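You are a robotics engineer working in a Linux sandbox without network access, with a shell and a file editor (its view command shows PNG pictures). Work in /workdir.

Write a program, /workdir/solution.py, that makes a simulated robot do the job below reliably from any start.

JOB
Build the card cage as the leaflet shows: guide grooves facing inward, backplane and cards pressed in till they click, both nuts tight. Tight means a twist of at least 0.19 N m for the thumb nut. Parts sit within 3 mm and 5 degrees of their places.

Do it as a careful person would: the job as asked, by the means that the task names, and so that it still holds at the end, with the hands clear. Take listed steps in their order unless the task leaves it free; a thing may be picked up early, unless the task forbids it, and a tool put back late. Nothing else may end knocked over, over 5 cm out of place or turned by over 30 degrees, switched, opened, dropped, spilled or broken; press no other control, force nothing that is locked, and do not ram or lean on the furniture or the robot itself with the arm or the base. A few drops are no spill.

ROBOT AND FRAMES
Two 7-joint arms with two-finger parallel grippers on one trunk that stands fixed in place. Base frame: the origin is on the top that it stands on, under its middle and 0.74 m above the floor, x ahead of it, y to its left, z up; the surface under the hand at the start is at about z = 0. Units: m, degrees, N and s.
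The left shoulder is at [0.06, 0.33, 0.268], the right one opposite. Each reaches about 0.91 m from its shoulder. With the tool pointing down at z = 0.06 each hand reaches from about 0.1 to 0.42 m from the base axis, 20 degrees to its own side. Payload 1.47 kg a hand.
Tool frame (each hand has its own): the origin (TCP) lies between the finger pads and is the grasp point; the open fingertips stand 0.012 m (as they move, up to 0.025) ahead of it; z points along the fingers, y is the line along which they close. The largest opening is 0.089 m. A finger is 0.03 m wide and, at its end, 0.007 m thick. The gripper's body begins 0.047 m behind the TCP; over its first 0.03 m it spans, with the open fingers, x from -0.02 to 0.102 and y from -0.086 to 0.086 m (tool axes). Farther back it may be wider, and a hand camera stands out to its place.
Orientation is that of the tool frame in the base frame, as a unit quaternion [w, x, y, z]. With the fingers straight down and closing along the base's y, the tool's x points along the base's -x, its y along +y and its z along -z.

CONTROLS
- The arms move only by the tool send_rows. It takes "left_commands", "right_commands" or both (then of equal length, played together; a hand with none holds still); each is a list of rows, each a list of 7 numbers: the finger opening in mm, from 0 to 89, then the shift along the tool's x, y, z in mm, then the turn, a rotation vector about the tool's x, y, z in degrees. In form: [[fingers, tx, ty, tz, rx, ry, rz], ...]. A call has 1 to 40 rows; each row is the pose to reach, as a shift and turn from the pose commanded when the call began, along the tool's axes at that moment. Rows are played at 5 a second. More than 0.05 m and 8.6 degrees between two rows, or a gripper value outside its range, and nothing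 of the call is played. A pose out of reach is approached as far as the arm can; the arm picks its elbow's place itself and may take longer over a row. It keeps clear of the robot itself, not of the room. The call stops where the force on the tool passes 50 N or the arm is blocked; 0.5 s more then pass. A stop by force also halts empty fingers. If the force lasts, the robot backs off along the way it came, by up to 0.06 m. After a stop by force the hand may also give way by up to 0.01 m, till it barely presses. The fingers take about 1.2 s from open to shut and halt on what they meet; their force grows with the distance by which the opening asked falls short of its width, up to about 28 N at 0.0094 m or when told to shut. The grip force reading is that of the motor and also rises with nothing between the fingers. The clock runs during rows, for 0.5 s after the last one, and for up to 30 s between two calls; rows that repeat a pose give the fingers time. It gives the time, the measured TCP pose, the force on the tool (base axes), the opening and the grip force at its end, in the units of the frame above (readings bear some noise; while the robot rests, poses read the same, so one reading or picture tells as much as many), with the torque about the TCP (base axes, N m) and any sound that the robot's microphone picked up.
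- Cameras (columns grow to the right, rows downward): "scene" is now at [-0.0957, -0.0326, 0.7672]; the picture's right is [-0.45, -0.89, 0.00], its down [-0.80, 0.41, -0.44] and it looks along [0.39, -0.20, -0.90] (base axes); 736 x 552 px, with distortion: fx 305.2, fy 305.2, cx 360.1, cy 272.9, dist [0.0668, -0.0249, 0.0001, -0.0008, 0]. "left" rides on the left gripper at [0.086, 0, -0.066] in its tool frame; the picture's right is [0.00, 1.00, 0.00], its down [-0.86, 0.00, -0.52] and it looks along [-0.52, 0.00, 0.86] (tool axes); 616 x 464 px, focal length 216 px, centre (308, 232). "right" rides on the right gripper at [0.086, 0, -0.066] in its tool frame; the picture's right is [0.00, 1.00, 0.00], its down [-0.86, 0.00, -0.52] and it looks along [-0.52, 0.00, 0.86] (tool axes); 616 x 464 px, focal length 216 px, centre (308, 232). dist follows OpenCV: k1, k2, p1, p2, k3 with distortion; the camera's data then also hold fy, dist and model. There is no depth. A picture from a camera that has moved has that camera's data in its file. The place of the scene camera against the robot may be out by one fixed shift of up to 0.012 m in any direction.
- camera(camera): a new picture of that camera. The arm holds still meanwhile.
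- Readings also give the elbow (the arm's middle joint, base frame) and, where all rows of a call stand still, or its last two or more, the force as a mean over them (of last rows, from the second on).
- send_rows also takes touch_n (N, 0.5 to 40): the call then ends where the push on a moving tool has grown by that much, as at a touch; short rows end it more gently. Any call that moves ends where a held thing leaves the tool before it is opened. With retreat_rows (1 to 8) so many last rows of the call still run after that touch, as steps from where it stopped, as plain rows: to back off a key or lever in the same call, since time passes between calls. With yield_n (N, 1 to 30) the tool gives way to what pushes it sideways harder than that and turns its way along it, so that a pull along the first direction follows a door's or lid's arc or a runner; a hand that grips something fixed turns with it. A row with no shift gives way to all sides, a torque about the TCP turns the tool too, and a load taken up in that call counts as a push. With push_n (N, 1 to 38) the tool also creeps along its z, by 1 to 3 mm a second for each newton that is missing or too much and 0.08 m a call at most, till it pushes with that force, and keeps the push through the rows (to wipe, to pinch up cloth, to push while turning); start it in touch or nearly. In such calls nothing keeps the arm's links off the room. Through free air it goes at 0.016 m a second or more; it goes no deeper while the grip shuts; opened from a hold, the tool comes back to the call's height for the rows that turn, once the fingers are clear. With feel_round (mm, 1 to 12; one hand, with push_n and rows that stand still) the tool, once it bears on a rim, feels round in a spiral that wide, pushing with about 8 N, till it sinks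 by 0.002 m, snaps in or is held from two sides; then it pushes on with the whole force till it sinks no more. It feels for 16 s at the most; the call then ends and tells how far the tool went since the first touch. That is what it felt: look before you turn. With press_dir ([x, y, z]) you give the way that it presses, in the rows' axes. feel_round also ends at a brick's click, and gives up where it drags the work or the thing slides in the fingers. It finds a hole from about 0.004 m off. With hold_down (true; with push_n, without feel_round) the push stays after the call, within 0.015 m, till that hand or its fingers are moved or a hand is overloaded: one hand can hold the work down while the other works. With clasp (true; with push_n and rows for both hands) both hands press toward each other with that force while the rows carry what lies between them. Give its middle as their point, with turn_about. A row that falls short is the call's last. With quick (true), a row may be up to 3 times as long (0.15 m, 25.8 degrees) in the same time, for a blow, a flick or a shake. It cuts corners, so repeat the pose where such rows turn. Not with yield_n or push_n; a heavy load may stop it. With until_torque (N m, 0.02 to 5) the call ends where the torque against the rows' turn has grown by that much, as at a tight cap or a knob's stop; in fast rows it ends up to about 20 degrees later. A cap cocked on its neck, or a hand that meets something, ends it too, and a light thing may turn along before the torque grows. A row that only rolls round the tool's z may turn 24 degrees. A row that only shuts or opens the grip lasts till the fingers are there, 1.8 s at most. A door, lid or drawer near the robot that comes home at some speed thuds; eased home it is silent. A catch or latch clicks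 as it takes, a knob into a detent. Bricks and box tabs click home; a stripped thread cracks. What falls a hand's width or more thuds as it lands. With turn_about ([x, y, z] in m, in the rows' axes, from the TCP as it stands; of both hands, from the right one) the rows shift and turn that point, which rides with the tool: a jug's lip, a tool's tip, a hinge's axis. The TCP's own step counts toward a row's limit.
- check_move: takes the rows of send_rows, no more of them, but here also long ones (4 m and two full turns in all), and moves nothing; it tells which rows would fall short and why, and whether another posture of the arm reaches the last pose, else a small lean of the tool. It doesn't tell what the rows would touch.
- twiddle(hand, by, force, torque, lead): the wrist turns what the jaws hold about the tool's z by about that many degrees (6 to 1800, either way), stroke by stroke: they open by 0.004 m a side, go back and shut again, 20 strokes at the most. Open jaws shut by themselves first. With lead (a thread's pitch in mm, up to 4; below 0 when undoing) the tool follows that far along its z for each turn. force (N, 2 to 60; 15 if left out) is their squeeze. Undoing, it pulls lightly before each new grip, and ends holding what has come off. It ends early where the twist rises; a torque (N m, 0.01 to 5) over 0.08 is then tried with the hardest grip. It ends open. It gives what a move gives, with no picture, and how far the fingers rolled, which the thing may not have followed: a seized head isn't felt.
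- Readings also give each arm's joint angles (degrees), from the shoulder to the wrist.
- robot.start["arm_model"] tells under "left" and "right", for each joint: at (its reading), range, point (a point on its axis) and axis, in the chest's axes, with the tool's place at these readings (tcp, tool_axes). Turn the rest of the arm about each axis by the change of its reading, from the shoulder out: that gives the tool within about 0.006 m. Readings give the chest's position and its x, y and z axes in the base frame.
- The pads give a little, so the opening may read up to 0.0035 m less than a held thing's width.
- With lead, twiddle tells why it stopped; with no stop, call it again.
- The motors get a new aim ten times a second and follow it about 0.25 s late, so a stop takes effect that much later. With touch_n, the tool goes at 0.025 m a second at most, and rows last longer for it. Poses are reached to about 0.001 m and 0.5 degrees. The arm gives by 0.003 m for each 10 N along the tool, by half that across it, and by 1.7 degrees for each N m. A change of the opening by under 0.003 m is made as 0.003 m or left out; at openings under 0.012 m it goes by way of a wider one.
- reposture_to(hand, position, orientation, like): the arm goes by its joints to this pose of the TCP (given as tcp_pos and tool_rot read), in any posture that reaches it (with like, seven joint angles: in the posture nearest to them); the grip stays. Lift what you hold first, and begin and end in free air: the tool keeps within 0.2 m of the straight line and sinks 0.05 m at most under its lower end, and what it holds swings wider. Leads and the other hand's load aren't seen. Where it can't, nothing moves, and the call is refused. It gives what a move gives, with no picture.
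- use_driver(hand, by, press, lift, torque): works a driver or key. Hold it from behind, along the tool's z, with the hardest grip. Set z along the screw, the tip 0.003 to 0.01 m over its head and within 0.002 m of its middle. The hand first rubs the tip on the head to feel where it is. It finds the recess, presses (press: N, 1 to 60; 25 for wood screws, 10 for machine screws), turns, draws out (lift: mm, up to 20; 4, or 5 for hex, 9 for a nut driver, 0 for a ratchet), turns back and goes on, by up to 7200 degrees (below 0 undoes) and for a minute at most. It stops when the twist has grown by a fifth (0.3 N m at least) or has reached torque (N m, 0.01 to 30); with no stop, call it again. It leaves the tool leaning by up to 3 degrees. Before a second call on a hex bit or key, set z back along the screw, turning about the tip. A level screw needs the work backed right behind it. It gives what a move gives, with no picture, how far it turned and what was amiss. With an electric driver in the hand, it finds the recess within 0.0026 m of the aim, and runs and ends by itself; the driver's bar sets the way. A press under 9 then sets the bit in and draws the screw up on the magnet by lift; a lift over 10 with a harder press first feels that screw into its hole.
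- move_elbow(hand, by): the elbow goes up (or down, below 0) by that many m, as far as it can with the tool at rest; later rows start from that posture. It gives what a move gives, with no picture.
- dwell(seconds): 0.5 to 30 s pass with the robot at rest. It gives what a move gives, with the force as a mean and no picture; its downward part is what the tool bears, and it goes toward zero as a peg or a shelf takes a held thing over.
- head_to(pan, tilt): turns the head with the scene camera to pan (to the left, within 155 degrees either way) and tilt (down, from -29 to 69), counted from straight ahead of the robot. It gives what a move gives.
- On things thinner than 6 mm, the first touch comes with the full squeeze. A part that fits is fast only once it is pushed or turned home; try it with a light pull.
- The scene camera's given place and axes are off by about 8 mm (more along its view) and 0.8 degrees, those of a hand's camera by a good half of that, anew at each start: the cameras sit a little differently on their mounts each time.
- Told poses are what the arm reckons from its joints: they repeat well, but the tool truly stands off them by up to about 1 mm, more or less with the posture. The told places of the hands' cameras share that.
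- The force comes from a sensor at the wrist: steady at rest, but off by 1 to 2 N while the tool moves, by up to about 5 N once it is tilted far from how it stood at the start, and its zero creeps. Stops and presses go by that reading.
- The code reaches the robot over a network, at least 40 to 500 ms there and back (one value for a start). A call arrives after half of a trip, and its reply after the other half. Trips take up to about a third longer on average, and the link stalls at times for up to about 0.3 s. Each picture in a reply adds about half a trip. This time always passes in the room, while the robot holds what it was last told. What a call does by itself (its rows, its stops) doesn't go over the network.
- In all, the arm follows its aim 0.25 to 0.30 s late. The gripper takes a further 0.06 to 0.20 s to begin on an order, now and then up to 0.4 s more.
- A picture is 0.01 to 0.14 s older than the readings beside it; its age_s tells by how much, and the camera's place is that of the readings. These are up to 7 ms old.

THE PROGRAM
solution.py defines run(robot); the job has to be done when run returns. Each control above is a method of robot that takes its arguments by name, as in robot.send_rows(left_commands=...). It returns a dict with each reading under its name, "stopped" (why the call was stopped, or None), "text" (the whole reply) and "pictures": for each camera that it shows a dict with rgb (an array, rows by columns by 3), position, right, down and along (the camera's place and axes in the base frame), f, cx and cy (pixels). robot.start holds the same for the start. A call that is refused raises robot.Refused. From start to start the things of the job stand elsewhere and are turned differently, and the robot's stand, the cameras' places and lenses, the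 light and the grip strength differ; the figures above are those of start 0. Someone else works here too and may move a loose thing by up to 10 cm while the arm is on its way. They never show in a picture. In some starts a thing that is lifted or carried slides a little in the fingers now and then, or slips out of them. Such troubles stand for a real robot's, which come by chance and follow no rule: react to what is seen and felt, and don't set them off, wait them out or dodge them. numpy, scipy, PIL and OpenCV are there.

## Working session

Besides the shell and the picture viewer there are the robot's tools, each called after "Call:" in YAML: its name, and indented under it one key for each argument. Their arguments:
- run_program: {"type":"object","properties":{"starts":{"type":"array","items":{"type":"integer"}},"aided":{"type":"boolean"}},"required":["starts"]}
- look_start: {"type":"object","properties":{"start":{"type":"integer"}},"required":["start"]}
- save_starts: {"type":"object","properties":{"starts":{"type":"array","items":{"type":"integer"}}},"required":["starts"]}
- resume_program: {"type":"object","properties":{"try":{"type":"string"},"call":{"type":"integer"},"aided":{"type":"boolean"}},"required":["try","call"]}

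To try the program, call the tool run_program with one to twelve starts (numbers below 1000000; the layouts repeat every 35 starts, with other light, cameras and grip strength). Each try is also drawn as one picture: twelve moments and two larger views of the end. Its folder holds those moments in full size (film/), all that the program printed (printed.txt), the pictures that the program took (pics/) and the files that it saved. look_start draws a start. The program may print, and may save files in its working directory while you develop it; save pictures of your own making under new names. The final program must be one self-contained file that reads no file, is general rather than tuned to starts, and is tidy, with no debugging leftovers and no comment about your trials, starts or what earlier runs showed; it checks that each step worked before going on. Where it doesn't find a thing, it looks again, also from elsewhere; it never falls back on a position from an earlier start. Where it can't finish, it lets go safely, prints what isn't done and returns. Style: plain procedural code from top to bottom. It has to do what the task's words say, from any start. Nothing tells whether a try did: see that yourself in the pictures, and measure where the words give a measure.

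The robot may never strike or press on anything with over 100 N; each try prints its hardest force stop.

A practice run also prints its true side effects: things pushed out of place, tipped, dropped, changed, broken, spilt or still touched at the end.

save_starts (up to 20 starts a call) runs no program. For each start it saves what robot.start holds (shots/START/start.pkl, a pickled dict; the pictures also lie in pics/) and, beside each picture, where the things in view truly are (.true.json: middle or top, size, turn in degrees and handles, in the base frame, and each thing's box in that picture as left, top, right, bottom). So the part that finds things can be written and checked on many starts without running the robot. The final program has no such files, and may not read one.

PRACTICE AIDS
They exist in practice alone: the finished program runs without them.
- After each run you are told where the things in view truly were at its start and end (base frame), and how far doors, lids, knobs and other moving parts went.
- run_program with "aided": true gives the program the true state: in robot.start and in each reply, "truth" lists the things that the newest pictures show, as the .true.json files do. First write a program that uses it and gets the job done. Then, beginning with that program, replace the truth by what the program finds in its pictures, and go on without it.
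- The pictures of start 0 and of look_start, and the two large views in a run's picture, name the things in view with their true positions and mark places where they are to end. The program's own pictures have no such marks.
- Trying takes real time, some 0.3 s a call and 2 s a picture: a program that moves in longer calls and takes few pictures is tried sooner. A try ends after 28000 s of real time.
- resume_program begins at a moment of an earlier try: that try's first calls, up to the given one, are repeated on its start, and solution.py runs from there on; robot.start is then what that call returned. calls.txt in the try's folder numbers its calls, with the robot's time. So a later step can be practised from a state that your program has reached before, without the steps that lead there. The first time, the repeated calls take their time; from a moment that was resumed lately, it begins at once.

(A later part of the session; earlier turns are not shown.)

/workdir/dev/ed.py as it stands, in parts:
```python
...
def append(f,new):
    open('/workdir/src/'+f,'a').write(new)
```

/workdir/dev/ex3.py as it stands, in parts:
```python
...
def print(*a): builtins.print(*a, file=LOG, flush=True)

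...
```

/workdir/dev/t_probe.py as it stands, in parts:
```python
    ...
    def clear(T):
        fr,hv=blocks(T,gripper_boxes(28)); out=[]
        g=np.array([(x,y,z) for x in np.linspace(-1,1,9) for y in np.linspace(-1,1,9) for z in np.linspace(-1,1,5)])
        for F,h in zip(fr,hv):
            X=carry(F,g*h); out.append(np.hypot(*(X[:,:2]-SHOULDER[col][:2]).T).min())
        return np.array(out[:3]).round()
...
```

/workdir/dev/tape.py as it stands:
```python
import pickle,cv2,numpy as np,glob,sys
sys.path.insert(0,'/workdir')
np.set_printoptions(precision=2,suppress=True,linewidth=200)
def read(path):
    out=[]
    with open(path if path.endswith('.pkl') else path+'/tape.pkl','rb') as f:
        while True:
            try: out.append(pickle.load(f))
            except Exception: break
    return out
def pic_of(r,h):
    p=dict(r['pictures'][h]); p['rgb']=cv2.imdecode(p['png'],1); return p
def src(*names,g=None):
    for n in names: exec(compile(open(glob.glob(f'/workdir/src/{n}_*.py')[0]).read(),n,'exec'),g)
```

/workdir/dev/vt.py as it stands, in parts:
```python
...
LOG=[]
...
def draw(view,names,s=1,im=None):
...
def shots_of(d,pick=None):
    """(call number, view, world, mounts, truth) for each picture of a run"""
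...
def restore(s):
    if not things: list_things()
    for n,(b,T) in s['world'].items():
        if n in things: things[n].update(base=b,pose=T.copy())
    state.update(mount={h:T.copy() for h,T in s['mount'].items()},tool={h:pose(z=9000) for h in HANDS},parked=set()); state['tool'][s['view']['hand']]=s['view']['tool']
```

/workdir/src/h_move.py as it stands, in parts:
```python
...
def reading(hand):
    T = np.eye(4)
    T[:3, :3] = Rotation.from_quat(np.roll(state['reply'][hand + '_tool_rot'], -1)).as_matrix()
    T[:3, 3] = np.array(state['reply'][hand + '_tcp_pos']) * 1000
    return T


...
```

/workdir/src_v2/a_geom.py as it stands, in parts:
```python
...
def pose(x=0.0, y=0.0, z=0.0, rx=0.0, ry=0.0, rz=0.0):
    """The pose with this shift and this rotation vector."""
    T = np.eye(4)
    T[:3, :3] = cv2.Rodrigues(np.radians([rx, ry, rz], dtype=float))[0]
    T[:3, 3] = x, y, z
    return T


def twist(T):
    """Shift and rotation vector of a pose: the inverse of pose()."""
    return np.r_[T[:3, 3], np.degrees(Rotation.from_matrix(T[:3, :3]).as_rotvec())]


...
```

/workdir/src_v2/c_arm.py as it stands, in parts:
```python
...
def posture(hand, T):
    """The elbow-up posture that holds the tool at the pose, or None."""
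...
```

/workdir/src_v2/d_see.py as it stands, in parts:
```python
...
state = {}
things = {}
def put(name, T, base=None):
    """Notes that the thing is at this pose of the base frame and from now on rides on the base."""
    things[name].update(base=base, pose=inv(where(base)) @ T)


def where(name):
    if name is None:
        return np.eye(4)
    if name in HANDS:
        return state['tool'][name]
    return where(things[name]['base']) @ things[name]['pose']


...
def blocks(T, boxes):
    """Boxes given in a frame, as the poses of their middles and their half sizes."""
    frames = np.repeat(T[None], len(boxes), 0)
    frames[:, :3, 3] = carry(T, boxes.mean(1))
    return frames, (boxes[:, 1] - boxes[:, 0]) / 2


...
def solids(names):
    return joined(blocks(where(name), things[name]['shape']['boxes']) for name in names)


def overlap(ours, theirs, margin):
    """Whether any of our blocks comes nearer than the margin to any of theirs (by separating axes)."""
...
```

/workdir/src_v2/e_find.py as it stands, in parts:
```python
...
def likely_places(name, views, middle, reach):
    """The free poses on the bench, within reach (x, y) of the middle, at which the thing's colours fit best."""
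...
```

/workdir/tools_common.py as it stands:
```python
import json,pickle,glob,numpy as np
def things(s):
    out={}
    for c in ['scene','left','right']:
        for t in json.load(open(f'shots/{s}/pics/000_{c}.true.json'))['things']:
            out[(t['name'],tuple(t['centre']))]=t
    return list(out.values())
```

```bash
cd /workdir && cat src/i_know.py src/j_work.py; cat dev/tap.py
```

```text
# ---------------------------------------------------------------- keeping track of things

def is_known(name):
    return where(name)[2, 3] > NOWHERE[2, 3] / 2


def is_near(A, B, shift, turn):
    change = twist(inv(A) @ B)
    return np.linalg.norm(change[:3]) < shift and np.linalg.norm(change[3:]) < turn


def name_cards(views):
    """Tells the cards in the rack apart by the colours of their handles."""
    corner = where('rack')[:2, 3] - 25 * CELL
    maps = colour_maps(views, [(colour, 99) for colour in COLOURS], corner, (51, 51), joined([]))
    handles = carry(where('rack'), [(x, y, 0) for x in RACK_SLOTS for y in (-10, 0, 10)])
    i, j = np.rint((handles[:, :2] - corner) / CELL).astype(int).T
    for name, slot in zip(CARDS, linear_sum_assignment(-maps[:, j, i].reshape(4, 4, 3).sum(2))[1]):
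        things[name]['pose'] = pose(RACK_SLOTS[slot], 0, 4)


def look_round(hand, distance, direction, rolls):
    views = []
    for roll in rolls:
        go(hand, upright(hand, distance, direction, HIGH, roll))
        views.append(look(hand))
    return views


def look_over(T, rolls=(-120, 0, 120)):
    """Pictures from above a place, with the hand that is nearest to it."""
    hand = min(HANDS, key=lambda side: bearing(side, T)[0] + 100 * (side in state['parked']))
    distance, direction = bearing(hand, T)
    return look_round(hand, np.clip(distance, 250, 520), direction, rolls)


def seek(names, views=()):
    """Looks down from above the places that are known till the things are found."""
    views = list(views)
    places = [where(other) for other in [*names, 'rack', 'holder', 'cage'] if is_known(other)]
    for name in names:
        put(name, NOWHERE)
    for T in places + [upright(hand, 300, direction, 0) for hand in HANDS for direction in (0, -70 * SIDE[hand])]:
        views += look_over(T)
        if all([is_known(name) or find(name, views[-9:]) for name in names]):
            return views
    raise RuntimeError('not found: ' + ', '.join(name for name in names if not is_known(name)))


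def survey():
    """Looks round with each hand, learns how its camera sits, and finds all the things."""
    views = {}
    for hand in HANDS[::-1]:
        views[hand] = look_round(hand, 300, -37 * SIDE[hand], range(-150, 151, 60))
        calibrate(views[hand], [])
    both = views['left'] + views['right']
    found = [name for name in ('rack', 'holder', 'cage', 'backplane') if find(name, both, least=0.3)]
    for hand in HANDS:
        calibrate(views[hand], found)
    for name in found:
        put(name, NOWHERE)
    missing = [name for name in ('rack', 'holder', 'cage', 'backplane', 'leaflet', 'bar', *NUTS) if not find(name, both)]
    _log('survey: missing', missing, 'mounts', [twist(state['mount'][hand]) for hand in HANDS])
    missing = [name for name in missing if name != 'leaflet']
    both = seek(missing, both) if missing else both
    name_cards(both)
    state['mat'] = colour_maps(both, [('mat', 1)], MAP_CORNER, MAP_SIZE, solids(things))[0]


def refit(name, view, shift):
    """Corrects the place of a thing that stands on the bench, known to about that shift; returns the match."""
    T = where(name)
    put(name, pose(*T[:2, 3], 0, rz=yaw_of(T)))
    match = fit([(name, view)], {name: (shift, shift, 0.8, 0, 0, 0.4 * shift)}, search=shift > 2)
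    _log('   refit', name, round(match, 2), twist(inv(T) @ where(name)), _error(name))
    if match < 0.5:
        put(name, T)
    return match


def refit_rider(name, view, spreads):
    """Corrects the pose of a part against the thing in which it stands; returns the match."""
    T = where(name)
    match = fit([(name, view)], {name: spreads}, search=max(spreads) > 2)
    _log('   rider', name, round(match, 2), twist(inv(T) @ where(name)), _error(name))
    return match


def support(view, T, samples):
    """How strongly the picture shows an edge at each sample."""
    weight, offset, _, _ = trace(view, T, samples, 3)
    return (weight * np.exp(-0.5 * (offset / 1.2) ** 2)).max(1)


def refit_slide(name, view, pivot, guesses):
    """Tries whether the part has slid upright and tipped about the pivot's x, by about these (mm, degrees).

    Only a change that the picture clearly bears out is taken.
    """
    start = best = where(name)
    base, samples = things[name]['base'], visible_edges(name, view)
    slope = trace(view, start, samples, 1)[2]
    for slide, tip in guesses:
        things['pivot'] = {'shape': shape([], np.zeros((0, 2, 3))), 'pose': pivot, 'base': None}
        put(name, start, 'pivot')
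        fit([('pivot', view)], {'pivot': (0.1, 0.3, slide, tip + 0.05, 0.05, 0.05)})
        telling = abs(slope @ twist(inv(best) @ where(name))) > 2
        gain = (support(view, where(name), samples) - support(view, best, samples))[telling].sum() / (telling.sum() + 8)
        if gain > (0.25 if tip else 0.17):
            best = where(name)
            _log('   SLID', name, round(gain, 2), telling.sum(), twist(inv(pivot) @ where('pivot'))[1:4], _error(name))
    put(name, best, base)
    del things['pivot']


def refit_load(hand, view):
    """Looks whether the part has slid down or tipped between the pads, and if so notes how it sits now."""
    T = where(hand)
    pads = pose(*carry(T, (0, 0, fingertip(gap_of(hand)) - 8)), rz=np.degrees(np.arctan2(T[1, 1], T[0, 1])))
    refit_slide(load_of(hand), view, pads, ((3, 0), (8, 0), (3, 3), (8, 8)))
    _log('   load', _error(load_of(hand)))


def is_in_place(name, view):
    """Looks whether a loose thing still lies where it was; if it does not, finds where it has gone."""
    T = where(name)
    if (name == 'bar' or refit(name, view, 4) < 0.55) and not find(name, [view], T[:2, 3], (130, 130)):
        if refit(name, view, 4) < 0.5:
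            rise(view['hand'])
            seek([name])
            return False
    step = things[name]['symmetry']
    put(name, where(name) @ pose(rz=step * round(wrap(yaw_of(T) - yaw_of(where(name))) / step)))
    return is_near(T, where(name), 10, 6)


def locate(name, places):
    """Finds a part that has got away: at one of the places (base, pose), or else anywhere on the bench."""
    for base, T in places:
        put(name, NOWHERE)
        views = look_over(where(base) @ T)
        for view in views:
            refit(base, view, 3)
        results = []
        for spreads in ((1, 1, 1, 1, 1, 1), (2, 3, 4, 3, 2, 2), (3, 5, 10, 6, 3, 3)):
            things[name].update(base=base, pose=T)
            results.append((fit([(name, view) for view in views], {name: spreads}), things[name]['pose']))
            _log('   locate', name, base, round(results[-1][0], 2), twist(inv(T) @ things[name]['pose']), _error(name))
        match, things[name]['pose'] = max(results, key=lambda result: result[0] + 0.05 * (result is results[0]))
        if match > 0.5:
            return
    put(name, NOWHERE)
    if not things[name]['shape']['colours']:
        raise ValueError('lost')
    seek([name])


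# ---------------------------------------------------------------- the steps of the job
# For each kind of part: its height; how far above its seat it meets the cage; below which height it is caught
# and may be pushed on; how far above the seat it is let down to; and below which height it counts as in.

FITS = {'backplane': (15, 14.5, 10, -1, 4), 'guide': (88, 19.5, 20, -2.5, 8), 'card': (97, 67, 63.5, -1, 9),
        'bar': (12, 25, 21.5, 13.5, 17.5), 'nut': (14, 13, 0, 3, 10)}
NUDGES = ((0, 0), (0, 0), (0, 1), (0, -1), (1, 0), (-1, 0), (1.3, 1.3), (-1.3, -1.3), (1.3, -1.3), (-1.3, 1.3))


def has_hold(hand):
    return -3.5 < gap_of(hand) - state['way']['width'] < 2.5


def check_hold(hand):
    if not has_hold(hand):
        raise RuntimeError(f'the {hand} hand has no proper hold')


def tool_for(hand, T):
    """The pose of the tool that brings its load to this pose."""
    return T @ inv(things[load_of(hand)]['pose'])


def choose_way(name):
    """Plans how to bring the part to its seat: directly or, if it lies badly, to a better spot first."""
    goals, lift = [where('cage') @ T for T in seats(name)], max(FITS[kind(name)][3], 0)
    way = plan(name, goals, lift)
    if way['cost'] > 80 and not things[name]['base']:
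        way = min(way, plan_relay(name, goals, lift), key=lambda choice: choice['cost'])
    if way['cost'] == np.inf:
        raise RuntimeError(f'no hand can bring the {name} to its seat')
    _log('PLAN', name, way['hand'], round(way['cost']), twist(way['grip']), bearing(way['hand'], way['start']), bearing(way['hand'], way['goal']), way.get('relay', ''))
    state['way'] = {**way, 'seat': inv(where('cage')) @ way['goal']}
    put(name, way['start'], things[name]['base'])
    return way['hand'], way['grip'], way['width']


def fetch(name):
    """Comes down on the part from above, grips it and lifts it."""
    base = things[name]['base']
    for _ in range(4):
        hand, grip, width = choose_way(name)
        go(hand, raised(where(name) @ grip, hand_blocks(width + CLEARANCE)))
        if base or is_in_place(name, look(hand)):
            break
    things[name]['tried'].append((hand, state['way']['number']))
    hover = FITS[kind(name)][0] + 12 - carry(grip, [(x, 0, fingertip(width)) for x in (-15, 15)])[:, 2].min()
    move(hand, raised(where(name) @ grip, hand_blocks(width + CLEARANCE)), gap=width + CLEARANCE)
    if move(hand, moved(where(name) @ grip, (0, 0, hover)), rests=1):
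        raise RuntimeError(f'the fingers met something at the {name}')
    view = look(hand)
    if refit(base or name, view, 3) < 0.5 or (base and refit_rider(name, view, (0.5, 0.5, 0.3, 0.3, 0.3, 0.5)) < 0.4):
        raise RuntimeError(f'the {name} is not where it was')
    T = where(name) @ grip
    if move(hand, moved(T, (0, 0, hover - 4)), T, rests=1, touch=5):
        if where(hand)[2, 3] > T[2, 3] + 2:
            raise RuntimeError(f'the fingers met something at the {name}')
        move(hand, moved(aim_of(hand), (0, 0, 1.2)))
    x, _, z, _, tip, _ = twist(inv(where(hand)) @ T)
    move(hand, gap=0)
    check_hold(hand)
    things[name].update(base=hand, pose=pose(x, 0, z, 0, tip, 0) @ inv(grip), origin=(base, things[name]['pose']))
    rise(hand)
    check_hold(hand)


def let_go(hand, base, T):
    """Opens the fingers and draws them up from the part, which then stands at this pose on the base."""
    move(hand, gap=state['way']['width'] + CLEARANCE)
    things[load_of(hand)].update(base=base, pose=T)
    move(hand, moved(aim_of(hand), (0, 0, 6)), moved(aim_of(hand), (0, 0, 34)), rests=1)


def set_down(hand, base, T):
    """Lowers the load to this pose on the base, outside the cage."""
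    go(hand, raised(tool_for(hand, where(base) @ T), loaded_hand(hand)))
    check_hold(hand)
    refit_load(hand, look(hand))
    goal = tool_for(hand, where(base) @ T)
    move(hand, raised(goal, loaded_hand(hand), 100 if base else 30))
    move(hand, moved(goal, (0, 0, -1)), touch=8)
    let_go(hand, base, T)
    rise(hand)


def way_in(hand, name, goal):
    """The tool's poses by which its load goes in; a card goes one corner first, leaning as suits the arm."""
    _, entry, _, depth, _ = FITS[kind(name)]
    if kind(name) != 'card':
        return [tool_for(hand, goal @ pose(z=z)) for z in (entry + 5, depth)]
    steps = ((-1.6, 5, 5), (-1.6, -3, 5), (0.9, -3, 5), (0.9, -4, 2.5), (0.9, -6, 0), (0, -10, 0), (0, depth - entry, 0))
    ways = [[tool_for(hand, goal @ pose(0, side * (50 + y), entry + 9 + z, -side * tilt) @ pose(0, -50 * side, -9))
             for y, z, tilt in steps] for side in (1, -1)]
    return min(ways, key=lambda way: strain(hand, way[1], 13, obstacles(name)))


def let_in(hand, name, seat):
    """Lines the part up over its seat and lets it down, trying a little to the sides where it catches."""
    _, entry, caught, depth, inside = FITS[kind(name)]
    for nudge in NUDGES:
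        move(hand, tool_for(hand, where('cage') @ seat @ pose(z=entry + 11)), rests=2)
        view = look(hand)
        if refit('cage', view, 1.5) < 0.45 and refit('cage', view, 5) < 0.5:
            raise RuntimeError('the cage is not where it was')
        check_hold(hand)
        refit_load(hand, view)
        state['tare'] = sensed(hand, 'wrist_force')
        goal = where('cage') @ seat @ pose(*nudge)
        move(hand, *way_in(hand, name, goal), touch=3.5)
        for push in (6, 9):
            height = (inv(goal) @ where(name))[2, 3]
            if depth + 5 < height < caught:
                _log('   push on', name, twist(inv(goal) @ where(name)))
                move(hand, moved(aim_of(hand), (0, 0, depth - height)), touch=push)
        _log('   let in', name, nudge, twist(inv(goal) @ where(name)))
        if (inv(goal) @ where(name))[2, 3] < inside:
            return
        move(hand, moved(aim_of(hand), (0, 0, 4)))
    raise RuntimeError(f'the {name} does not go in')


def press(hand, name):
    """Pushes the part down ever harder, giving way sideways, till it clicks."""
    start = aim_of(hand)
    for push in (10, 18, 24, 29, 34, 38, 42):
        if state['clicks'] == 0:
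            x, y, z = sensed(hand, 'wrist_force') - state['tare']
            move(hand, moved(aim_of(hand), (0.15 * x, 0.15 * y, (z - push) / 2.7)), rests=2)
            _log('   press', push, twist(inv(where('cage') @ state['way']['seat']) @ where(name)))
    move(hand, moved(start, where(hand)[:3, 3] - start[:3, 3]))
    if state['clicks'] == 0:
        raise RuntimeError(f'the {name} does not click')


def is_seated(name, view):
    """Whether the picture shows the part at its pose in the cage, and no higher."""
    T = things[name]['pose']
    refit('cage', view, 1.5)
    refit_slide(name, view, where(name), ((3, 0), (8, 0)))
    match = refit_rider(name, view, (1, 1, 1, 0.7, 0.7, 0.7))
    found, things[name]['pose'] = things[name]['pose'], T
    return match > 0.33 and is_near(T, found, 3.5, 4)


def place(hand, name):
    """Carries the load to the cage and puts it into its seat."""
    seat = state['way']['seat']
    for _ in range(4):
        go(hand, raised(tool_for(hand, where('cage') @ seat), loaded_hand(hand)))
        check_hold(hand)
        view = look(hand)
        if is_in_place('cage', view):
            break
    refit_load(hand, view)
    move(hand, raised(tool_for(hand, where('cage') @ seat), loaded_hand(hand)))
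    state['clicks'] = 0
    let_in(hand, name, seat)
    if kind(name) in ('backplane', 'card'):
        press(hand, name)
    let_go(hand, 'cage', seat @ pose(z=6.5 * (name in NUTS)))
    things[name]['seated'] = is_seated(name, look(hand)) or state['clicks'] > 0
    rise(hand)
    if not things[name]['seated']:
        raise RuntimeError(f'the {name} is not seen in its seat')


def make_room():
    """Drags the empty chassis a little, lifting it by a socket, if a stud stands too near an arm's column."""
    for _ in range(4):
        if (way := plan_shift()) is None:
            return
        hand, grip, shift = way
        _log('SHIFT', hand, twist(grip), shift)
        go(hand, raised(where('cage') @ grip, hand_blocks(32)))
        if not is_in_place('cage', look(hand)):
            continue
        move(hand, moved(where('cage') @ grip, (0, 0, 120)), gap=32, rests=2)
        if refit('cage', look(hand), 3) > 0.5:
            T = where('cage') @ grip
            if not move(hand, moved(T, (0, 0, 20)), T, touch=5):
                move(hand, gap=0)
                drag = [moved(T, share * (shift + 6 * unit(shift)) + (0, 0, 6)) for share in np.linspace(0, 1, 22)]
                move(hand, moved(T, (0, 0, 3)), drag[0], *drag, moved(T, shift + 3 * unit(shift) + (0, 0, 1)), rests=2)
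                put('cage', moved(where('cage'), 0.9 * shift))
                move(hand, gap=32)
        rise(hand)
        is_in_place('cage', look(hand))


def plan_twist(name):
    """The hand and pose from which the nut can be turned through a whole stroke."""
    room, (x, y, z) = obstacles(name), where(name)[:3, 3]
    choices = []
    for hand in HANDS:
        for roll in range(-160, 11, 10):
            T = downward(x, y, z + 3 + fingertip(25), bearing(hand, where(name))[1] + 180 - roll)
            cost = max(strain(hand, T @ pose(rz=turn), 39, room) for turn in range(0, 151, 30))
            choices.append((cost + 10 * (hand in state['parked']), hand, T))
    return min(choices, key=lambda choice: choice[0])


def tighten(name):
    """Turns the nut down till the twist rises."""
    cost, hand, T = plan_twist(name)
    _log('TWIST', name, hand, cost, bearing(hand, T))
    if cost == np.inf:
        raise RuntimeError(f'no hand can turn the {name}')
    grip = inv(where(name)) @ T
    go(hand, raised(T, hand_blocks(39)))
    move(hand, moved(T, (0, 0, 30)), gap=39, rests=2)
    if refit('cage', look(hand), 3) < 0.5:
        raise RuntimeError('the cage is not where it was')
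    T = where(name) @ grip
    if move(hand, moved(T, (0, 0, 24)), T, touch=5):
        raise RuntimeError(f'the fingers met something at the {name}')
    for _ in range(4):
        start = sensed(hand, 'joint angles')[6]
        stop = use('twiddle', hand=hand, by=1800, lead=1.0, torque=0.28)
        state['aim'][hand] = reading(hand)
        things[name]['pose'][2, 3] += (where(hand) @ inv(grip))[2, 3] - where(name)[2, 3]
        _log('   nut height', things[name]['pose'][2, 3])
        if stop:
            break
        back = (start - sensed(hand, 'joint angles')[6]) * MIRROR[hand][6]
        move(hand, aim_of(hand) @ pose(rz=back / 2), aim_of(hand) @ pose(rz=back), gap=39, turn=20)
        move(hand, where(name) @ grip)
    move(hand, gap=39)
    rise(hand)
    view = look(hand)
    refit('cage', view, 3)
    refit_rider(name, view, (0.3, 0.3, 2.5, 0, 0, 0))
    if 'torque' not in stop:
        raise RuntimeError(f'the {name} does not get tight')


def recover(name, failures):
    """Frees the working hand after a step has gone amiss, and finds out where the part is."""
    hand = next(hand for hand in HANDS if hand not in state['parked'])
    move(hand, rests=4)
    if load_of(hand) and has_hold(hand):
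        rise(hand)
        if failures % 2 == 0:
            set_down(hand, *things[name]['origin'])
        return
    places = [(things[name]['base'], things[name]['pose'])]
    if load_of(hand) or not is_known(name):
        _log('LOST', name, twist(where(name)))
        places = [things[name]['origin'], ('cage', state['way']['seat'] @ pose(z=6.5 * (name in NUTS)))]
        put(name, NOWHERE)
    move(hand, gap=min(max(gap_of(hand) + 8, 26), 89))
    rise(hand)
    if not things[name]['seated']:
        locate(name, [place for place in places if place[0]])


def install(name):
    """Does the step of the leaflet for this part, anew where it goes amiss; tells whether it got done."""
    for failures in range(7):
        try:
            if failures:
                recover(name, failures)
            while not things[name]['seated']:
                if things[name]['base'] not in HANDS:
                    fetch(name)
                if 'relay' in state['way']:
                    set_down(things[name]['base'], None, state['way']['goal'])
                else:
                    place(things[name]['base'], name)
            if name in NUTS:
                tighten(name)
            return True
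        except RuntimeError as trouble:
            print(f'{name}: {trouble}')
            _log('TROUBLE', name, trouble)
    return False


def begin(robot):
    list_things()
    state.update(robot=robot, clicks=0, parked=set(), tool={}, offsets={hand: [] for hand in HANDS},
                 mount={hand: np.eye(4) for hand in HANDS})
    note_reply(robot.start)
    state.update(aim={hand: reading(hand) for hand in HANDS}, gap={hand: 89 for hand in HANDS})
    for hand in HANDS:
        move(hand, moved(aim_of(hand), (0, 0, max(HIGH - aim_of(hand)[2, 3], 0))))
    survey()


def run(robot):
    begin(robot)
    if not things['backplane']['seated']:
        make_room()
    for name in ['backplane', *GUIDES, *CARDS, 'bar', *NUTS]:
        if things[name]['seated']:
            continue
        _snap(name)
        if not install(name):
            print('not done from', name)
            return
    print('done')


# ================================================================ development tap (not part of the final program)
import pickle as _pickle, re as _re, traceback as _tb, time as _time
np.set_printoptions(precision=2, suppress=True, linewidth=200)
_LOG = open('log.txt', 'w'); _D = {'truth': None}
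def _log(*a):
    _LOG.write(' '.join(str(tuple(round(float(v), 1) for v in x)) if isinstance(x, tuple) and all(np.isscalar(v) and not isinstance(v, str) for v in x) else str(x) for x in a) + '\n'); _LOG.flush()
def _strip(r):
    d = {k: v for k, v in r.items() if k != 'pictures'}
    d['pictures'] = {c: {**{k: v for k, v in p.items() if k != 'rgb'}, 'png': cv2.imencode('.png', p['rgb'])[1]} for c, p in (r.get('pictures') or {}).items() if c != 'scene'}
    return d
def _error(name):
    tr = _D['truth']
    if not tr: return ''
    tr = tr['things'] if isinstance(tr, dict) else tr
    k = 'cage' if name == 'cage' else None if name in ('rack', 'holder') else kind(name)
    if k is None: return ''
    label, z = {'cage': ('cage chassis', 64), 'guide': ('card guide', 44), 'backplane': ('backplane', 7.5), 'card': (name, 48.5), 'bar': ('hold-down bar', 6), 'nut': ('thumb nut', 7)}[k]
    T = where(name); c = carry(T, (0, 0, z)); ts = [t for t in tr if t['name'] == label]
    if not ts: return '(unseen)'
    t = min(ts, key=lambda t: np.linalg.norm(np.array(t['centre']) * 1000 - c))
    return f"TRUE-EST {((np.array(t['centre']) * 1000 - c) @ T[:3, :3]).round(1)} yaw {wrap(t['yaw'] + 90 * (k == 'bar') - yaw_of(T)):.1f} tilt {t.get('tilt')}"
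def _snap(label):
    _log(f'==== {label} at call {state["robot"].n}')
    _pickle.dump(({k: v for k, v in state.items() if k not in ('robot', 'reply')}, {n: {k: v for k, v in t.items() if k != 'shape'} for n, t in things.items()}), open(f'snap_{state["robot"].n}.pkl', 'wb'))
class _Tap:
    def __init__(self, robot):
        self._r = robot; self.start = robot.start; self.Refused = robot.Refused; self.n = _RESUME[1] if _RESUME else 0
        self.f = open('tape.pkl', 'wb'); _pickle.dump(('start', {}, _strip(robot.start)), self.f)
    def __getattr__(self, name):
        def f(**a):
            try:
                r = getattr(self._r, name)(**a)
            except self.Refused as e:
                _pickle.dump((name, a, str(e)), self.f); self.f.flush(); _log(f'  [{self.n}] {name} REFUSED', e); raise
            self.n += 1
            if r.get('truth') is not None and name == 'camera': _D['truth'] = r['truth']
            d = _strip(r)
            if name == 'camera': d['world'] = {n: (t['base'], t['pose'].copy()) for n, t in things.items()}, dict(state.get('mount', {}))
            _pickle.dump((name, a, d), self.f); self.f.flush()
            h = a.get('hand') or a.get('camera') or ('left' if 'left_commands' in a else 'right')
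            if h + '_tcp_pos' in r and name != 'check_move':
                x = ' | '.join(l for l in r['text'].split('\n') if not _re.match(r'(time_s|left_|right_|chest|head pan|left joints|right joints|stops so)', l))
                o = {k: v for k, v in a.items() if k in ('touch_n', 'by', 'torque', 'until_torque', 'push_n')}
                _log(f"  [{self.n}] {r['time_s']:.0f}s {name[:4]} {h[0]} {o or ''} p={np.array(r[h + '_tcp_pos']) * 1000} F={r[h + '_wrist_force']} M={r[h + '_moment']} g={r[h + '_finger_gap'] * 1000:.1f} {('STOP ' + r['stopped'][:90]) if r['stopped'] else ''} {x[:170] if not r['stopped'] else x.replace(r['stopped'], '')[:170]}")
            else:
                _log(f'  [{self.n}] {name} {h}', r['text'][:200] if name == 'check_move' else '')
            return r
        return f
_run = run
def _resumed(robot):
    st, th = _pickle.load(open(f'/workdir/runs/{_RESUME[0]}/snap_{_RESUME[1]}.pkl', 'rb'))
    list_things(); state.update(st, robot=robot)
    for n, t in th.items(): things.setdefault(n, {}).update(t)
    reply = robot.start if 'left_tcp_pos' in robot.start else robot.dwell(seconds=0.5)
    note_reply(reply)
def run(robot):
    t = _time.process_time()
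    if _RESUME: globals()['begin'] = _resumed
    try:
        _run(_Tap(robot))
    except Exception:
        _log(_tb.format_exc()); print(_tb.format_exc()[-300:])
    _log('cpu', _time.process_time() - t)
```

```bash
cd /workdir && ls runs | tail -30; cat dev/lg.sh; cat dev/t_plan.py; cat dev/ed.py
```

```text
015_start15
015_start17
015_start2
015_start22
015_start29
015_start3
015_start31
015_start6
015_start8
016_start14
017_start0
017_start1
017_start14
017_start15
017_start17
017_start19
017_start2
017_start26
017_start29
017_start3
017_start6
017_start8
018_start14
019_start14
019_start17
019_start19
019_start26
020_start14
020_start19
020_start26
#!/bin/bash
# lg.sh run 'from label' nlines [all]
if [ -z "$4" ]; then grep -v '^  \[' runs/$1/log.txt | grep -v ' cand '; else cat runs/$1/log.txt; fi | grep -A"$3" -m1 "==== $2" | cut -c1-${W:-165}
import sys; sys.path.insert(0,'/workdir/dev')
from vt import *
W=pickle.load(open('dev/W010.pkl','rb'))
def setup(s):
    reset(); list_things(); tr=truth(s); state['parked']={'right'}
    for n in ('cage','holder','rack','bar'): put(n,tr[n])
    put('backplane',tr['board'])
    for n,x in zip(('green','yellow','red','blue'),RACK_SLOTS): things[n+' card']['pose']=pose(x,0,4)
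    if s in W: put('leaflet',W[s]['leaflet'])
    N=tr['nuts']+[W[s][n] for n in NUTS if s in W and W[s][n][2,3]>-100 and all(np.linalg.norm(W[s][n][:2,3]-T[:2,3])>20 for T in tr['nuts'])]
    for n,T in zip(NUTS,N): put(n,pose(*T[:2,3]))
    return len(N)
def lean_of(G): return int(round(np.degrees(np.arcsin(-G[2,0]))))
if __name__=='__main__':
  for s in [int(a) for a in sys.argv[1:]] or range(35):
    nn=setup(s); out=[]; t0=time.time()
    state['mat']=np.ones((350,200))
    w=plan_shift()
    if w: put('cage',moved(where('cage'),w[2])); out.append(f'SHIFT {w[0]} {w[2].round(0)}')
    for n in ['backplane']+GUIDES+CARDS+['bar']+NUTS[:nn]:
        tag=''
        try:
            choose_way(n); w=state['way']
            if 'relay' in w:
                tag=f"R({w['hand'][0]}>{w['goal'][0,3]:.0f},{w['goal'][1,3]:.0f})"; put(n,w['goal']); state['parked']=set(HANDS)-{w['hand']}; choose_way(n); w=state['way']
        except RuntimeError: out.append(f'{kind(n)[:2]}:FAIL'); put(n,where('cage')@seats(n)[0],'cage'); continue
        p=(w['cost'],w['hand'],w['start'],w['grip'],w['goal']); state['parked']=set(HANDS)-{p[1]}; put(n,p[4],'cage'); things[n]['seated']=True; l=lean_of(p[3])
        if n in NUTS: tag+=f'T{plan_twist(n)[0]:.0f}'
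        out.append((kind(n)[:2]+':' if n in('backplane','guide 1','red card','bar','first nut') else '')+tag+p[1][0]+('y' if abs(p[3][1,1])>0.7 else '')+(f'@{p[3][1,3]:.0f}' if n=='bar' and abs(p[3][1,3])>25 else '')+(f'{l:+d}' if l else '')+(f'[{p[0]:.0f}]' if p[0]>25 else ''))
    print(s,' '.join(out),f'{time.time()-t0:.0f}s',flush=True)
def sub(f,a,b,n=1):
    p='/workdir/src/'+f; s=open(p).read(); assert s.count(a)>=1,(f,a); open(p,'w').write(s.replace(a,b) if n==0 else s.replace(a,b,n))
def between(f,a,b,new):
    p='/workdir/src/'+f; s=open(p).read(); i=s.index(a); j=s.index(b,i) if b else len(s); open(p,'w').write(s[:i]+new+s[j:])
def append(f,new):
    open('/workdir/src/'+f,'a').write(new)
```

```bash
cd /workdir && W=170 dev/lg.sh 017_start17 'bar' 75 all
```

```text
==== bar at call 308
PLAN bar left 35 [  -0.     -2.9    32.08 -116.4   116.4    20.53] (165.7, -108.2) (237.6, -24.8) 
  [309] 456s repo l  p=[  9.5 170.6 178.9] F=[0.6, 0.4, 0.2] M=[-0.06, 0.09, 0.02] g=26.0  
  [310] camera left 
   cand bar [ 23.71 152.28  34.73] 0.64 0.87
   cand bar [ 46.6  119.26  34.73] 0.56 0.84
PLAN bar left 28 [   0.      1.38   30.68  122.05 -122.05   10.68] (181.4, -101.5) (237.6, -24.8) 
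   way round 1 20
  [311] 462s repo l  p=[ 24.8 150.9 176.8] F=[0.4, 0.1, -0.1] M=[-0.03, 0.09, -0.02] g=26.0  
  [312] camera left 
   cand bar [  9.93 172.33  34.71] 0.92 0.93
PLAN bar left 35 [  -0.     -2.9    32.08 -116.4   116.4    20.53] (165.4, -107.6) (237.6, -24.8) 
   way round 1 20
  [313] 468s repo l  p=[ 11.3 170.  178.4] F=[0.3, 0.5, 0.4] M=[-0.1, 0.04, 0.0] g=26.0  
  [314] camera left 
   cand bar [ 25.41 149.84  34.8 ] 0.64 0.89
PLAN bar left 28 [   0.      1.38   30.68  122.05 -122.05   10.68] (183.5, -100.9) (237.6, -24.8) 
   way round 1 20
  [315] 474s repo l  p=[ 26.  148.6 177. ] F=[0.4, 0.2, 0.1] M=[-0.03, 0.08, -0.01] g=26.0  
  [316] camera left 
   cand bar [  9.69 172.58  34.77] 0.92 0.95
  [317] 475s send l  p=[ 10.6 171.8 176.4] F=[0.5, 0.1, 0.2] M=[-0.02, 0.09, -0.01] g=29.9  
  [318] 478s send l  p=[ 10.5 171.2  50.2] F=[0.5, 0.2, 0.0] M=[-0.03, 0.08, -0.01] g=29.9  
  [319] camera left 
   refit bar 0.93 [ 0.11  1.37 -0.1   0.02 -0.   -0.01] TRUE-EST [-0.  -0.7  1.2] yaw -179.8 tilt 0
  [320] 480s send l {'touch_n': 5} p=[ 11.6 170.6  30.2] F=[0.4, -0.1, 0.1] M=[0.0, 0.07, -0.01] g=29.9  
  [321] 481s send l  p=[ 11.6 170.6  30.2] F=[0.8, 0.3, 0.1] M=[-0.02, 0.07, 0.0] g=16.1  
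  [322] 483s send l  p=[ 11.2 170.6 181.6] F=[0.2, -0.2, -1.0] M=[0.0, 0.03, -0.03] g=16.1  
  [322] reposture_to REFUSED it found no way there; nothing moved
TROUBLE bar reposture_to was refused: it found no way there; nothing moved
  [323] 485s send l  p=[ 11.2 170.5 181.9] F=[0.3, -0.1, -1.2] M=[0.01, 0.05, -0.03] g=16.1  
  [323] reposture_to REFUSED it found no way there; nothing moved
TROUBLE bar reposture_to was refused: it found no way there; nothing moved
  [324] 486s send l  p=[ 11.2 170.5 181.9] F=[0.5, -0.2, -1.2] M=[0.03, 0.08, -0.03] g=16.1  
  [325] 487s send l  p=[ 11.2 170.5 181.9] F=[0.5, -0.4, -1.1] M=[0.05, 0.08, -0.03] g=16.1  
  [326] camera left 
   load TRUE-EST [ 0.1 -0.7  1.6] yaw -179.9 tilt 0
  [327] 489s send l  p=[ 11.4 170.8  61.3] F=[0.6, 0.1, -1.0] M=[-0.02, 0.08, -0.02] g=16.1  
  [328] 491s send l {'touch_n': 8} p=[ 11.1 170.3  30.1] F=[0.4, 0.0, -0.8] M=[-0.04, 0.07, -0.04] g=16.1  
  [329] 492s send l  p=[ 11. 170.  29.] F=[0.6, 0.2, -0.1] M=[-0.02, 0.1, -0.01] g=30.4  
  [330] 494s send l  p=[ 11.2 170.4  63.5] F=[0.4, 0.1, -0.1] M=[-0.01, 0.08, -0.01] g=30.4  
  [331] 495s send l  p=[ 10.7 170.9 177.4] F=[0.6, 0.2, -0.1] M=[-0.05, 0.11, -0.01] g=30.4  
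PLAN bar left 35 [  -0.     -2.9    32.08 -116.4   116.4    20.53] (166.2, -107.4) (237.6, -24.8) 
   way round 1 3
  [332] 500s repo l  p=[ 12.6 169.1 178.5] F=[0.6, 0.2, 0.1] M=[-0.03, 0.08, 0.01] g=30.4  
  [333] camera left 
   cand bar [ 31.26 140.83  34.81] 0.62 0.87
   cand bar [ 53.15 109.38  34.81] 0.55 0.83
PLAN bar left 27 [  -0.     -1.38   30.68 -122.05 -122.05  -10.68] (191.3, -98.6) (237.6, -24.8) 
   way round 1 22
  [334] 506s repo l  p=[ 32.1 139.6 176.7] F=[0.3, 0.5, 0.1] M=[-0.08, 0.05, -0.01] g=30.4  
  [335] camera left 
   cand bar [  9.78 172.2   34.79] 0.92 0.95
PLAN bar left 35 [  0.     2.9   32.08 116.4  116.4  -20.53] (165.6, -107.7) (237.6, -24.8) 
   way round 1 22
  [336] 512s repo l  p=[ 11.9 170.1 178.2] F=[0.6, 0.3, 0.4] M=[-0.06, 0.07, 0.0] g=30.4  
  [337] camera left 
   cand bar [ 24.21 151.1   34.82] 0.65 0.87
   cand bar [ 44.59 121.83  34.83] 0.56 0.84
PLAN bar left 28 [  -0.     -1.38   30.68 -122.05 -122.05  -10.68] (182.4, -101.3) (237.6, -24.8) 
   way round 1 19
  [338] 517s repo l  p=[ 24.7 149.7 176.9] F=[0.5, 0.1, 0.2] M=[-0.04, 0.09, -0.03] g=30.4  
  [339] camera left 
   cand bar [  9.68 172.14  34.75] 0.92 0.93
  [340] 518s send l  p=[ 10.2 170.8 176.1] F=[0.4, 0.1, 0.2] M=[-0.02, 0.06, -0.01] g=30.4  
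  [341] 521s send l  p=[ 10.5 170.8  49.4] F=[0.2, -0.2, 0.2] M=[0.01, 0.05, -0.03] g=30.4  
  [342] camera left 
   refit bar 0.94 [ 0.23 -0.88  0.26 -0.05  0.    0.01] TRUE-EST [-0.6 -0.2  1.3] yaw 0.2 tilt 0
  [343] 523s send l {'touch_n': 5} p=[ 11.3 170.7  29.7] F=[0.4, 0.3, 0.1] M=[-0.06, 0.09, -0.02] g=30.4  
  [344] 524s send l  p=[ 11.3 170.7  29.8] F=[0.2, 0.1, 0.4] M=[-0.06, 0.1, -0.03] g=16.1  
  [345] 526s send l  p=[ 11.4 170.7 180.4] F=[0.4, 0.1, -1.2] M=[-0.05, 0.07, -0.02] g=16.1  
  [346] 529s repo l  p=[274.6 230.8 180.9] F=[0.4, -0.1, -0.8] M=[0.02, 0.06, -0.03] g=16.1  
  [347] camera left 
   refit cage 0.68 [-0.3   0.78  0.3  -0.    0.    0.05] TRUE-EST [ 0.8 -0.4 -0.4] yaw 0.1 tilt 0
   load TRUE-EST [0.6 0.4 0.9] yaw 0.3 tilt 0
  [348] 531s send l  p=[273.9 231.5 180.5] F=[0.4, -0.2, -0.9] M=[0.03, 0.06, -0.03] g=16.1  
```

```bash
cd /workdir && sed -n 1,80p dev/vt.py
```

```text
# offline vision test helpers
from tape import *
import time,os
src(*sorted({os.path.basename(f)[0] for f in glob.glob('/workdir/src/[a-z]_*.py')}),g=globals())
def _error(n): return ''
def _snap(n): pass
LOG=[]
def _log(*a): LOG.append(' '.join(map(str,a)))
from tools_common import things as truth_of
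def views_of(d):
    V=[];gap={'left':89,'right':89}
    for n,a,r in read(d):
        if isinstance(r,str): continue
        if n=='camera': V.append(make_view(a['camera'],pic_of(r,a['camera']),gap[a['camera']]))
        elif 'left_finger_gap' in r: gap={h:r[h+'_finger_gap']*1000 for h in HANDS}
    return V
def reset():
    things.clear(); state.update(mount={h:np.eye(4) for h in HANDS},tool={h:np.eye(4) for h in HANDS})
def add(name,sh,T,base=None): things[name]={'shape':sh,'pose':T,'base':base}
def truth(s):
    tt=truth_of(s); out={}
    P=lambda t:pose(t['centre'][0]*1000,t['centre'][1]*1000,0,rz=t['yaw'])
    g=[t for t in tt if t['name']=='card guide']; out['nuts']=[P(t) for t in tt if t['name']=='thumb nut']
    for t in tt:
        k={'cage chassis':'cage','backplane':'board','hold-down bar':'bar'}.get(t['name'])
        if k: out[k]=P(t)@pose(rz=90*(k=='bar'))
        if t['name']=='blue card': out['rack']=P(t)@pose(-66)
    yaw=g[0]['yaw']; L=np.array([inv(pose(rz=yaw))@P(t) for t in g])[:,:2,3]; out['holder']=pose(rz=yaw)@pose(*(L.max(0)+L.min(0))/2)
    return out
def draw(view,names,s=1,im=None):
    im=cv2.resize(view['rgb'][:,:,::-1],None,fx=s,fy=s,interpolation=cv2.INTER_CUBIC) if im is None else im; allp=[]
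    for n in names:
        sm=visible_edges(n,view)
        if not len(sm[0]): continue
        w,o,_,_=trace(view,where(n),sm,2); ok=((w>0)&(abs(o)<0.9)).any(1); px=project(view,carry(inv(eye(view))@where(n),sm[0])); allp.append(px)
        for u,k in zip(px,ok): cv2.circle(im,tuple(((u+0.5)*s*16-8).astype(int)),10,(0,255,0) if k else (0,0,255),-1,cv2.LINE_AA,4)
    view['px']=np.concatenate(allp) if allp else np.zeros((1,2))
    return im
def crop(view,im,s,m=10):
    lo=np.maximum(view['px'].min(0)-m,0)*s; hi=(view['px'].max(0)+m)*s
    return im[int(lo[1]):int(hi[1]),int(lo[0]):int(hi[0])][::-1,::-1].copy()
def stack(rows):
    rs=[]
    for r in rows:
        H=max(i.shape[0] for i in r); rs.append(np.hstack([cv2.copyMakeBorder(i,0,H-i.shape[0]+3,0,3,0) for i in r]))
    W=max(i.shape[1] for i in rs); return np.vstack([cv2.copyMakeBorder(i,0,0,0,W-i.shape[1],0) for i in rs])
def old_view(f,gap=89):
    d=pickle.load(open(f,'rb')); h={'l':'left','r':'right'}[f.split('v_')[-1][0]]
    d.setdefault('cx',308); d.setdefault('cy',232); return make_view(h,d,gap)
def mount9():
    D=pickle.load(open('/workdir/dev/D9.pkl','rb')); state['mount'].update(left=D['l'].copy(),right=D['r'].copy())
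def shots_of(d,pick=None):
    """(call number, view, world, mounts, truth) for each picture of a run"""
    V=[];gap={'left':89,'right':89};k=0;off={h:[] for h in HANDS}
    for n,a,r in read(d):
        if isinstance(r,str): continue
        if n=='camera':
            h=a['camera']
            if pick and not pick(k,r): 
                p=r['pictures'][h]; c=np.eye(4); c[:3,:3]=np.array([p[x] for x in ('right','down','along')]).T; c[:3,3]=np.array(p['position'])*1000
                off[h].append(np.array(last[h+'_tcp_pos'])*1000-(c@inv(MOUNT))[:3,3]); k+=1; continue
            v=make_view(h,pic_of(r,h),gap[h]); off[h].append(np.array(last[h+'_tcp_pos'])*1000-v['tool'][:3,3])
            if int(d.split('/')[-1][:3])>=15:
                for key in ('camera','tool'): v[key]=moved(v[key],np.mean(off[h][-12:],0))
            V.append(dict(n=k,view=v,world=r['world'][0],mount=r['world'][1],truth=r.get('truth'),run=d))
        elif 'left_finger_gap' in r: gap={h:r[h+'_finger_gap']*1000 for h in HANDS}; last=r
        k+=1
    return V
def restore(s):
    if not things: list_things()
    for n,(b,T) in s['world'].items():
        if n in things: things[n].update(base=b,pose=T.copy())
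    state.update(mount={h:T.copy() for h,T in s['mount'].items()},tool={h:pose(z=9000) for h in HANDS},parked=set()); state['tool'][s['view']['hand']]=s['view']['tool']
```

```bash
cd /workdir && cat > /tmp/a1.py <<'E'
import sys; sys.path.insert(0,'/workdir/dev')
from vt import *
S=shots_of('runs/017_start17',lambda k,r:k in(310,312))
ims=[]
for s in S:
    restore(s); v=s['view']; print(s['n'],twist(where('bar')))
    T=pose(9.8,172.3,0,rz=34.7); put('bar',T)
    ims.append(draw(v,['bar'],1))
    LOG.clear(); 
    import builtins
    P=likely_places('bar',[v],T[:2,3],(130,130)); print([(round(m,2),twist(U)[[0,1,5]]) for m,U in P])
    for dx in(-4,0,4):
      print([overlap(blocks(pose(8+dx,172+dy,0,rz=35),things['bar']['shape']['boxes'][:1]),solids(n for n in things if n!='bar'),-4) for dy in (-4,0,4)])
cv2.imwrite('/tmp/o.png',np.hstack(ims))
E
python3 /tmp/a1.py
```

```text
310 [  8.13 172.6   -0.94  -0.02   0.12  34.76]
[(np.float32(0.64), array([ 21.8, 156.3,  35. ])), (np.float32(0.56), array([ 41.8, 120.3,  30. ])), (np.float32(0.55), array([-14.2, 200.3,  40. ]))]
[False, False, False]
[False, False, False]
[False, False, False]
312 [  23.71  152.28   -1.31    0.01   -0.03 -145.27]
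[(np.float32(0.92), array([ 13.8, 164.3,  35. ]))]
[False, False, False]
[False, False, False]
[False, False, False]
```

View /tmp/o.png

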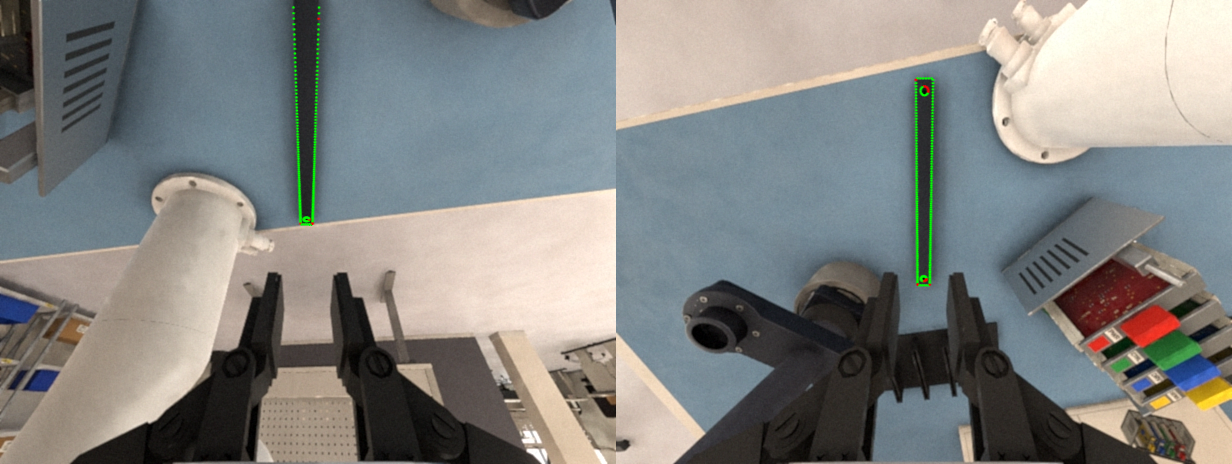

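```bash
cd /workdir && cat > /tmp/a2.py <<'E'
import sys; sys.path.insert(0,'/workdir/dev')
from vt import *
np.set_printoptions(precision=0,suppress=True,linewidth=200)
k=0
for n,a,r in read('runs/017_start17'):
    if isinstance(r,str): print('REF',a); continue
    if 308<=k<=347 and 'left_joint angles' in r and n!='camera':
        state['reply']=r; T=reading('left'); p=posture('left',T)
        print(k,n[:4],T[:3,3],np.array(r['left_joint angles']),p)
    k+=1
E
python3 /tmp/a2.py
```

```text
308 send [331. 192. 174.] [ 25. -30.   2. 154.   1.  56. 108.] [ 27. -30.  -0. 154.   0.  56. 109.]
309 repo [ 10. 171. 179.] [ 89. -50.   2. 163.  13.  84.  31.] [ 91. -50.  -0. 163.  12.  83.  33.]
311 repo [ 25. 151. 177.] [  94.  -55.   -1.  166.    6.   77. -143.] [  93.  -55.    0.  166.    6.   77. -144.]
313 repo [ 11. 170. 178.] [ 88. -49.   2. 163.  13.  84.  31.] [ 91. -49.   0. 163.  11.  83.  33.]
315 repo [ 26. 149. 177.] [  94.  -54.   -0.  165.    6.   77. -144.] [  93.  -54.   -0.  165.    6.   77. -144.]
317 send [ 11. 172. 176.] [  96.  -61.    2.  168.    8.   81. -141.] [  98.  -61.   -0.  168.    7.   80. -139.]
318 send [ 10. 171.  50.] [ 142.  -65.  -68.  178.  -56.   67. -100.] [ 135.  -56.  -59.  180.  -47.   58. -106.]
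320 send [ 12. 171.  30.] [143. -59. -74. 179. -62.  60. -99.] [ 139.  -51.  -67.  180.  -54.   53. -104.]
321 send [ 12. 171.  30.] [143. -59. -74. 179. -62.  60. -99.] [ 139.  -51.  -67.  180.  -54.   53. -104.]
322 send [ 11. 171. 182.] [147. -78. -40. 165. -29.  91. -97.] [  98.  -61.    0.  167.    7.   81. -139.]
REF {'hand': 'left', 'position': [0.27434714225783446, 0.23058215476767588, 0.18138163991276726], 'like': [27.716803593334163, -59.787463883350455, 0.010496919234185498, 170.47579482159836, -3.812844439666293, 60.02247389792376, 21.25], 'orientation': [0.006107064053485756, 0.9937697695442709, -0.07045091446032903, 0.08614532813958407]}
323 send [ 11. 170. 182.] [147. -78. -40. 165. -29.  91. -97.] [  98.  -61.    0.  167.    7.   81. -139.]
REF {'hand': 'left', 'position': [0.27434714225783446, 0.23058215476767588, 0.18138163991276726], 'like': [27.716803593334163, -59.787463883350455, 0.010496919234185498, 170.47579482159836, -3.812844439666293, 60.02247389792376, 21.25], 'orientation': [0.006107064053485756, 0.9937697695442709, -0.07045091446032903, 0.08614532813958407]}
324 send [ 11. 170. 182.] [147. -78. -40. 165. -29.  91. -97.] [  98.  -61.    0.  167.    7.   81. -139.]
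325 send [ 11. 170. 182.] [147. -78. -40. 165. -29.  91. -97.] [  98.  -61.    0.  167.    7.   81. -139.]
327 send [ 11. 171.  61.] [ 141.  -68.  -64.  178.  -53.   70. -100.] [  75.  -50.   36.  180.   40.   59. -162.]
328 send [ 11. 170.  30.] [144. -58. -74. 179. -62.  60. -99.] [ 139.  -50.  -66.  180.  -54.   52. -104.]
329 send [ 11. 170.  29.] [144. -58. -74. 179. -62.  59. -99.] [ 139.  -49.  -66.  180.  -53.   51. -104.]
330 send [ 11. 170.  64.] [ 141.  -68.  -64.  178.  -52.   70. -100.] [  76.  -49.   34.  180.   37.   59. -161.]
331 send [ 11. 171. 177.] [147. -79. -40. 166. -30.  91. -97.] [  98.  -61.   -0.  168.    7.   80. -139.]
332 repo [ 13. 169. 178.] [ 88. -49.   2. 163.  13.  83.  31.] [ 90. -49.  -0. 163.  11.  83.  32.]
334 repo [ 32. 140. 177.] [  92.  -51.   -0.  164.    6.   75. -145.] [  92.  -51.   -0.  164.    6.   75. -146.]
336 repo [ 12. 170. 178.] [ 87. -49.   3. 163.  13.  84.  30.] [ 90. -49.  -0. 163.  12.  83.  32.]
338 repo [ 25. 150. 177.] [  94.  -54.   -0.  165.    6.   77. -143.] [  94.  -54.   -0.  165.    6.   77. -144.]
340 send [ 10. 171. 176.] [  96.  -61.    2.  168.    8.   80. -140.] [  98.  -61.   -0.  168.    7.   80. -139.]
341 send [ 10. 171.  49.] [ 138.  -59.  -63.  179.  -51.   61. -103.] [ 135.  -55.  -58.  180.  -47.   58. -107.]
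343 send [ 11. 171.  30.] [ 140.  -52.  -69.  180.  -56.   54. -103.] [ 139.  -50.  -67.  180.  -54.   52. -104.]
344 send [ 11. 171.  30.] [ 140.  -52.  -69.  180.  -56.   54. -103.] [ 139.  -50.  -67.  180.  -54.   52. -104.]
345 send [ 11. 171. 180.] [ 144.  -76.  -38.  166.  -27.   89. -101.] [  98.  -60.    0.  167.    7.   81. -139.]
346 repo [275. 231. 181.] [ 28. -60.  -0. 171.  -4.  60.  22.] [ 28. -60.   0. 171.  -4.  60.  21.]
```

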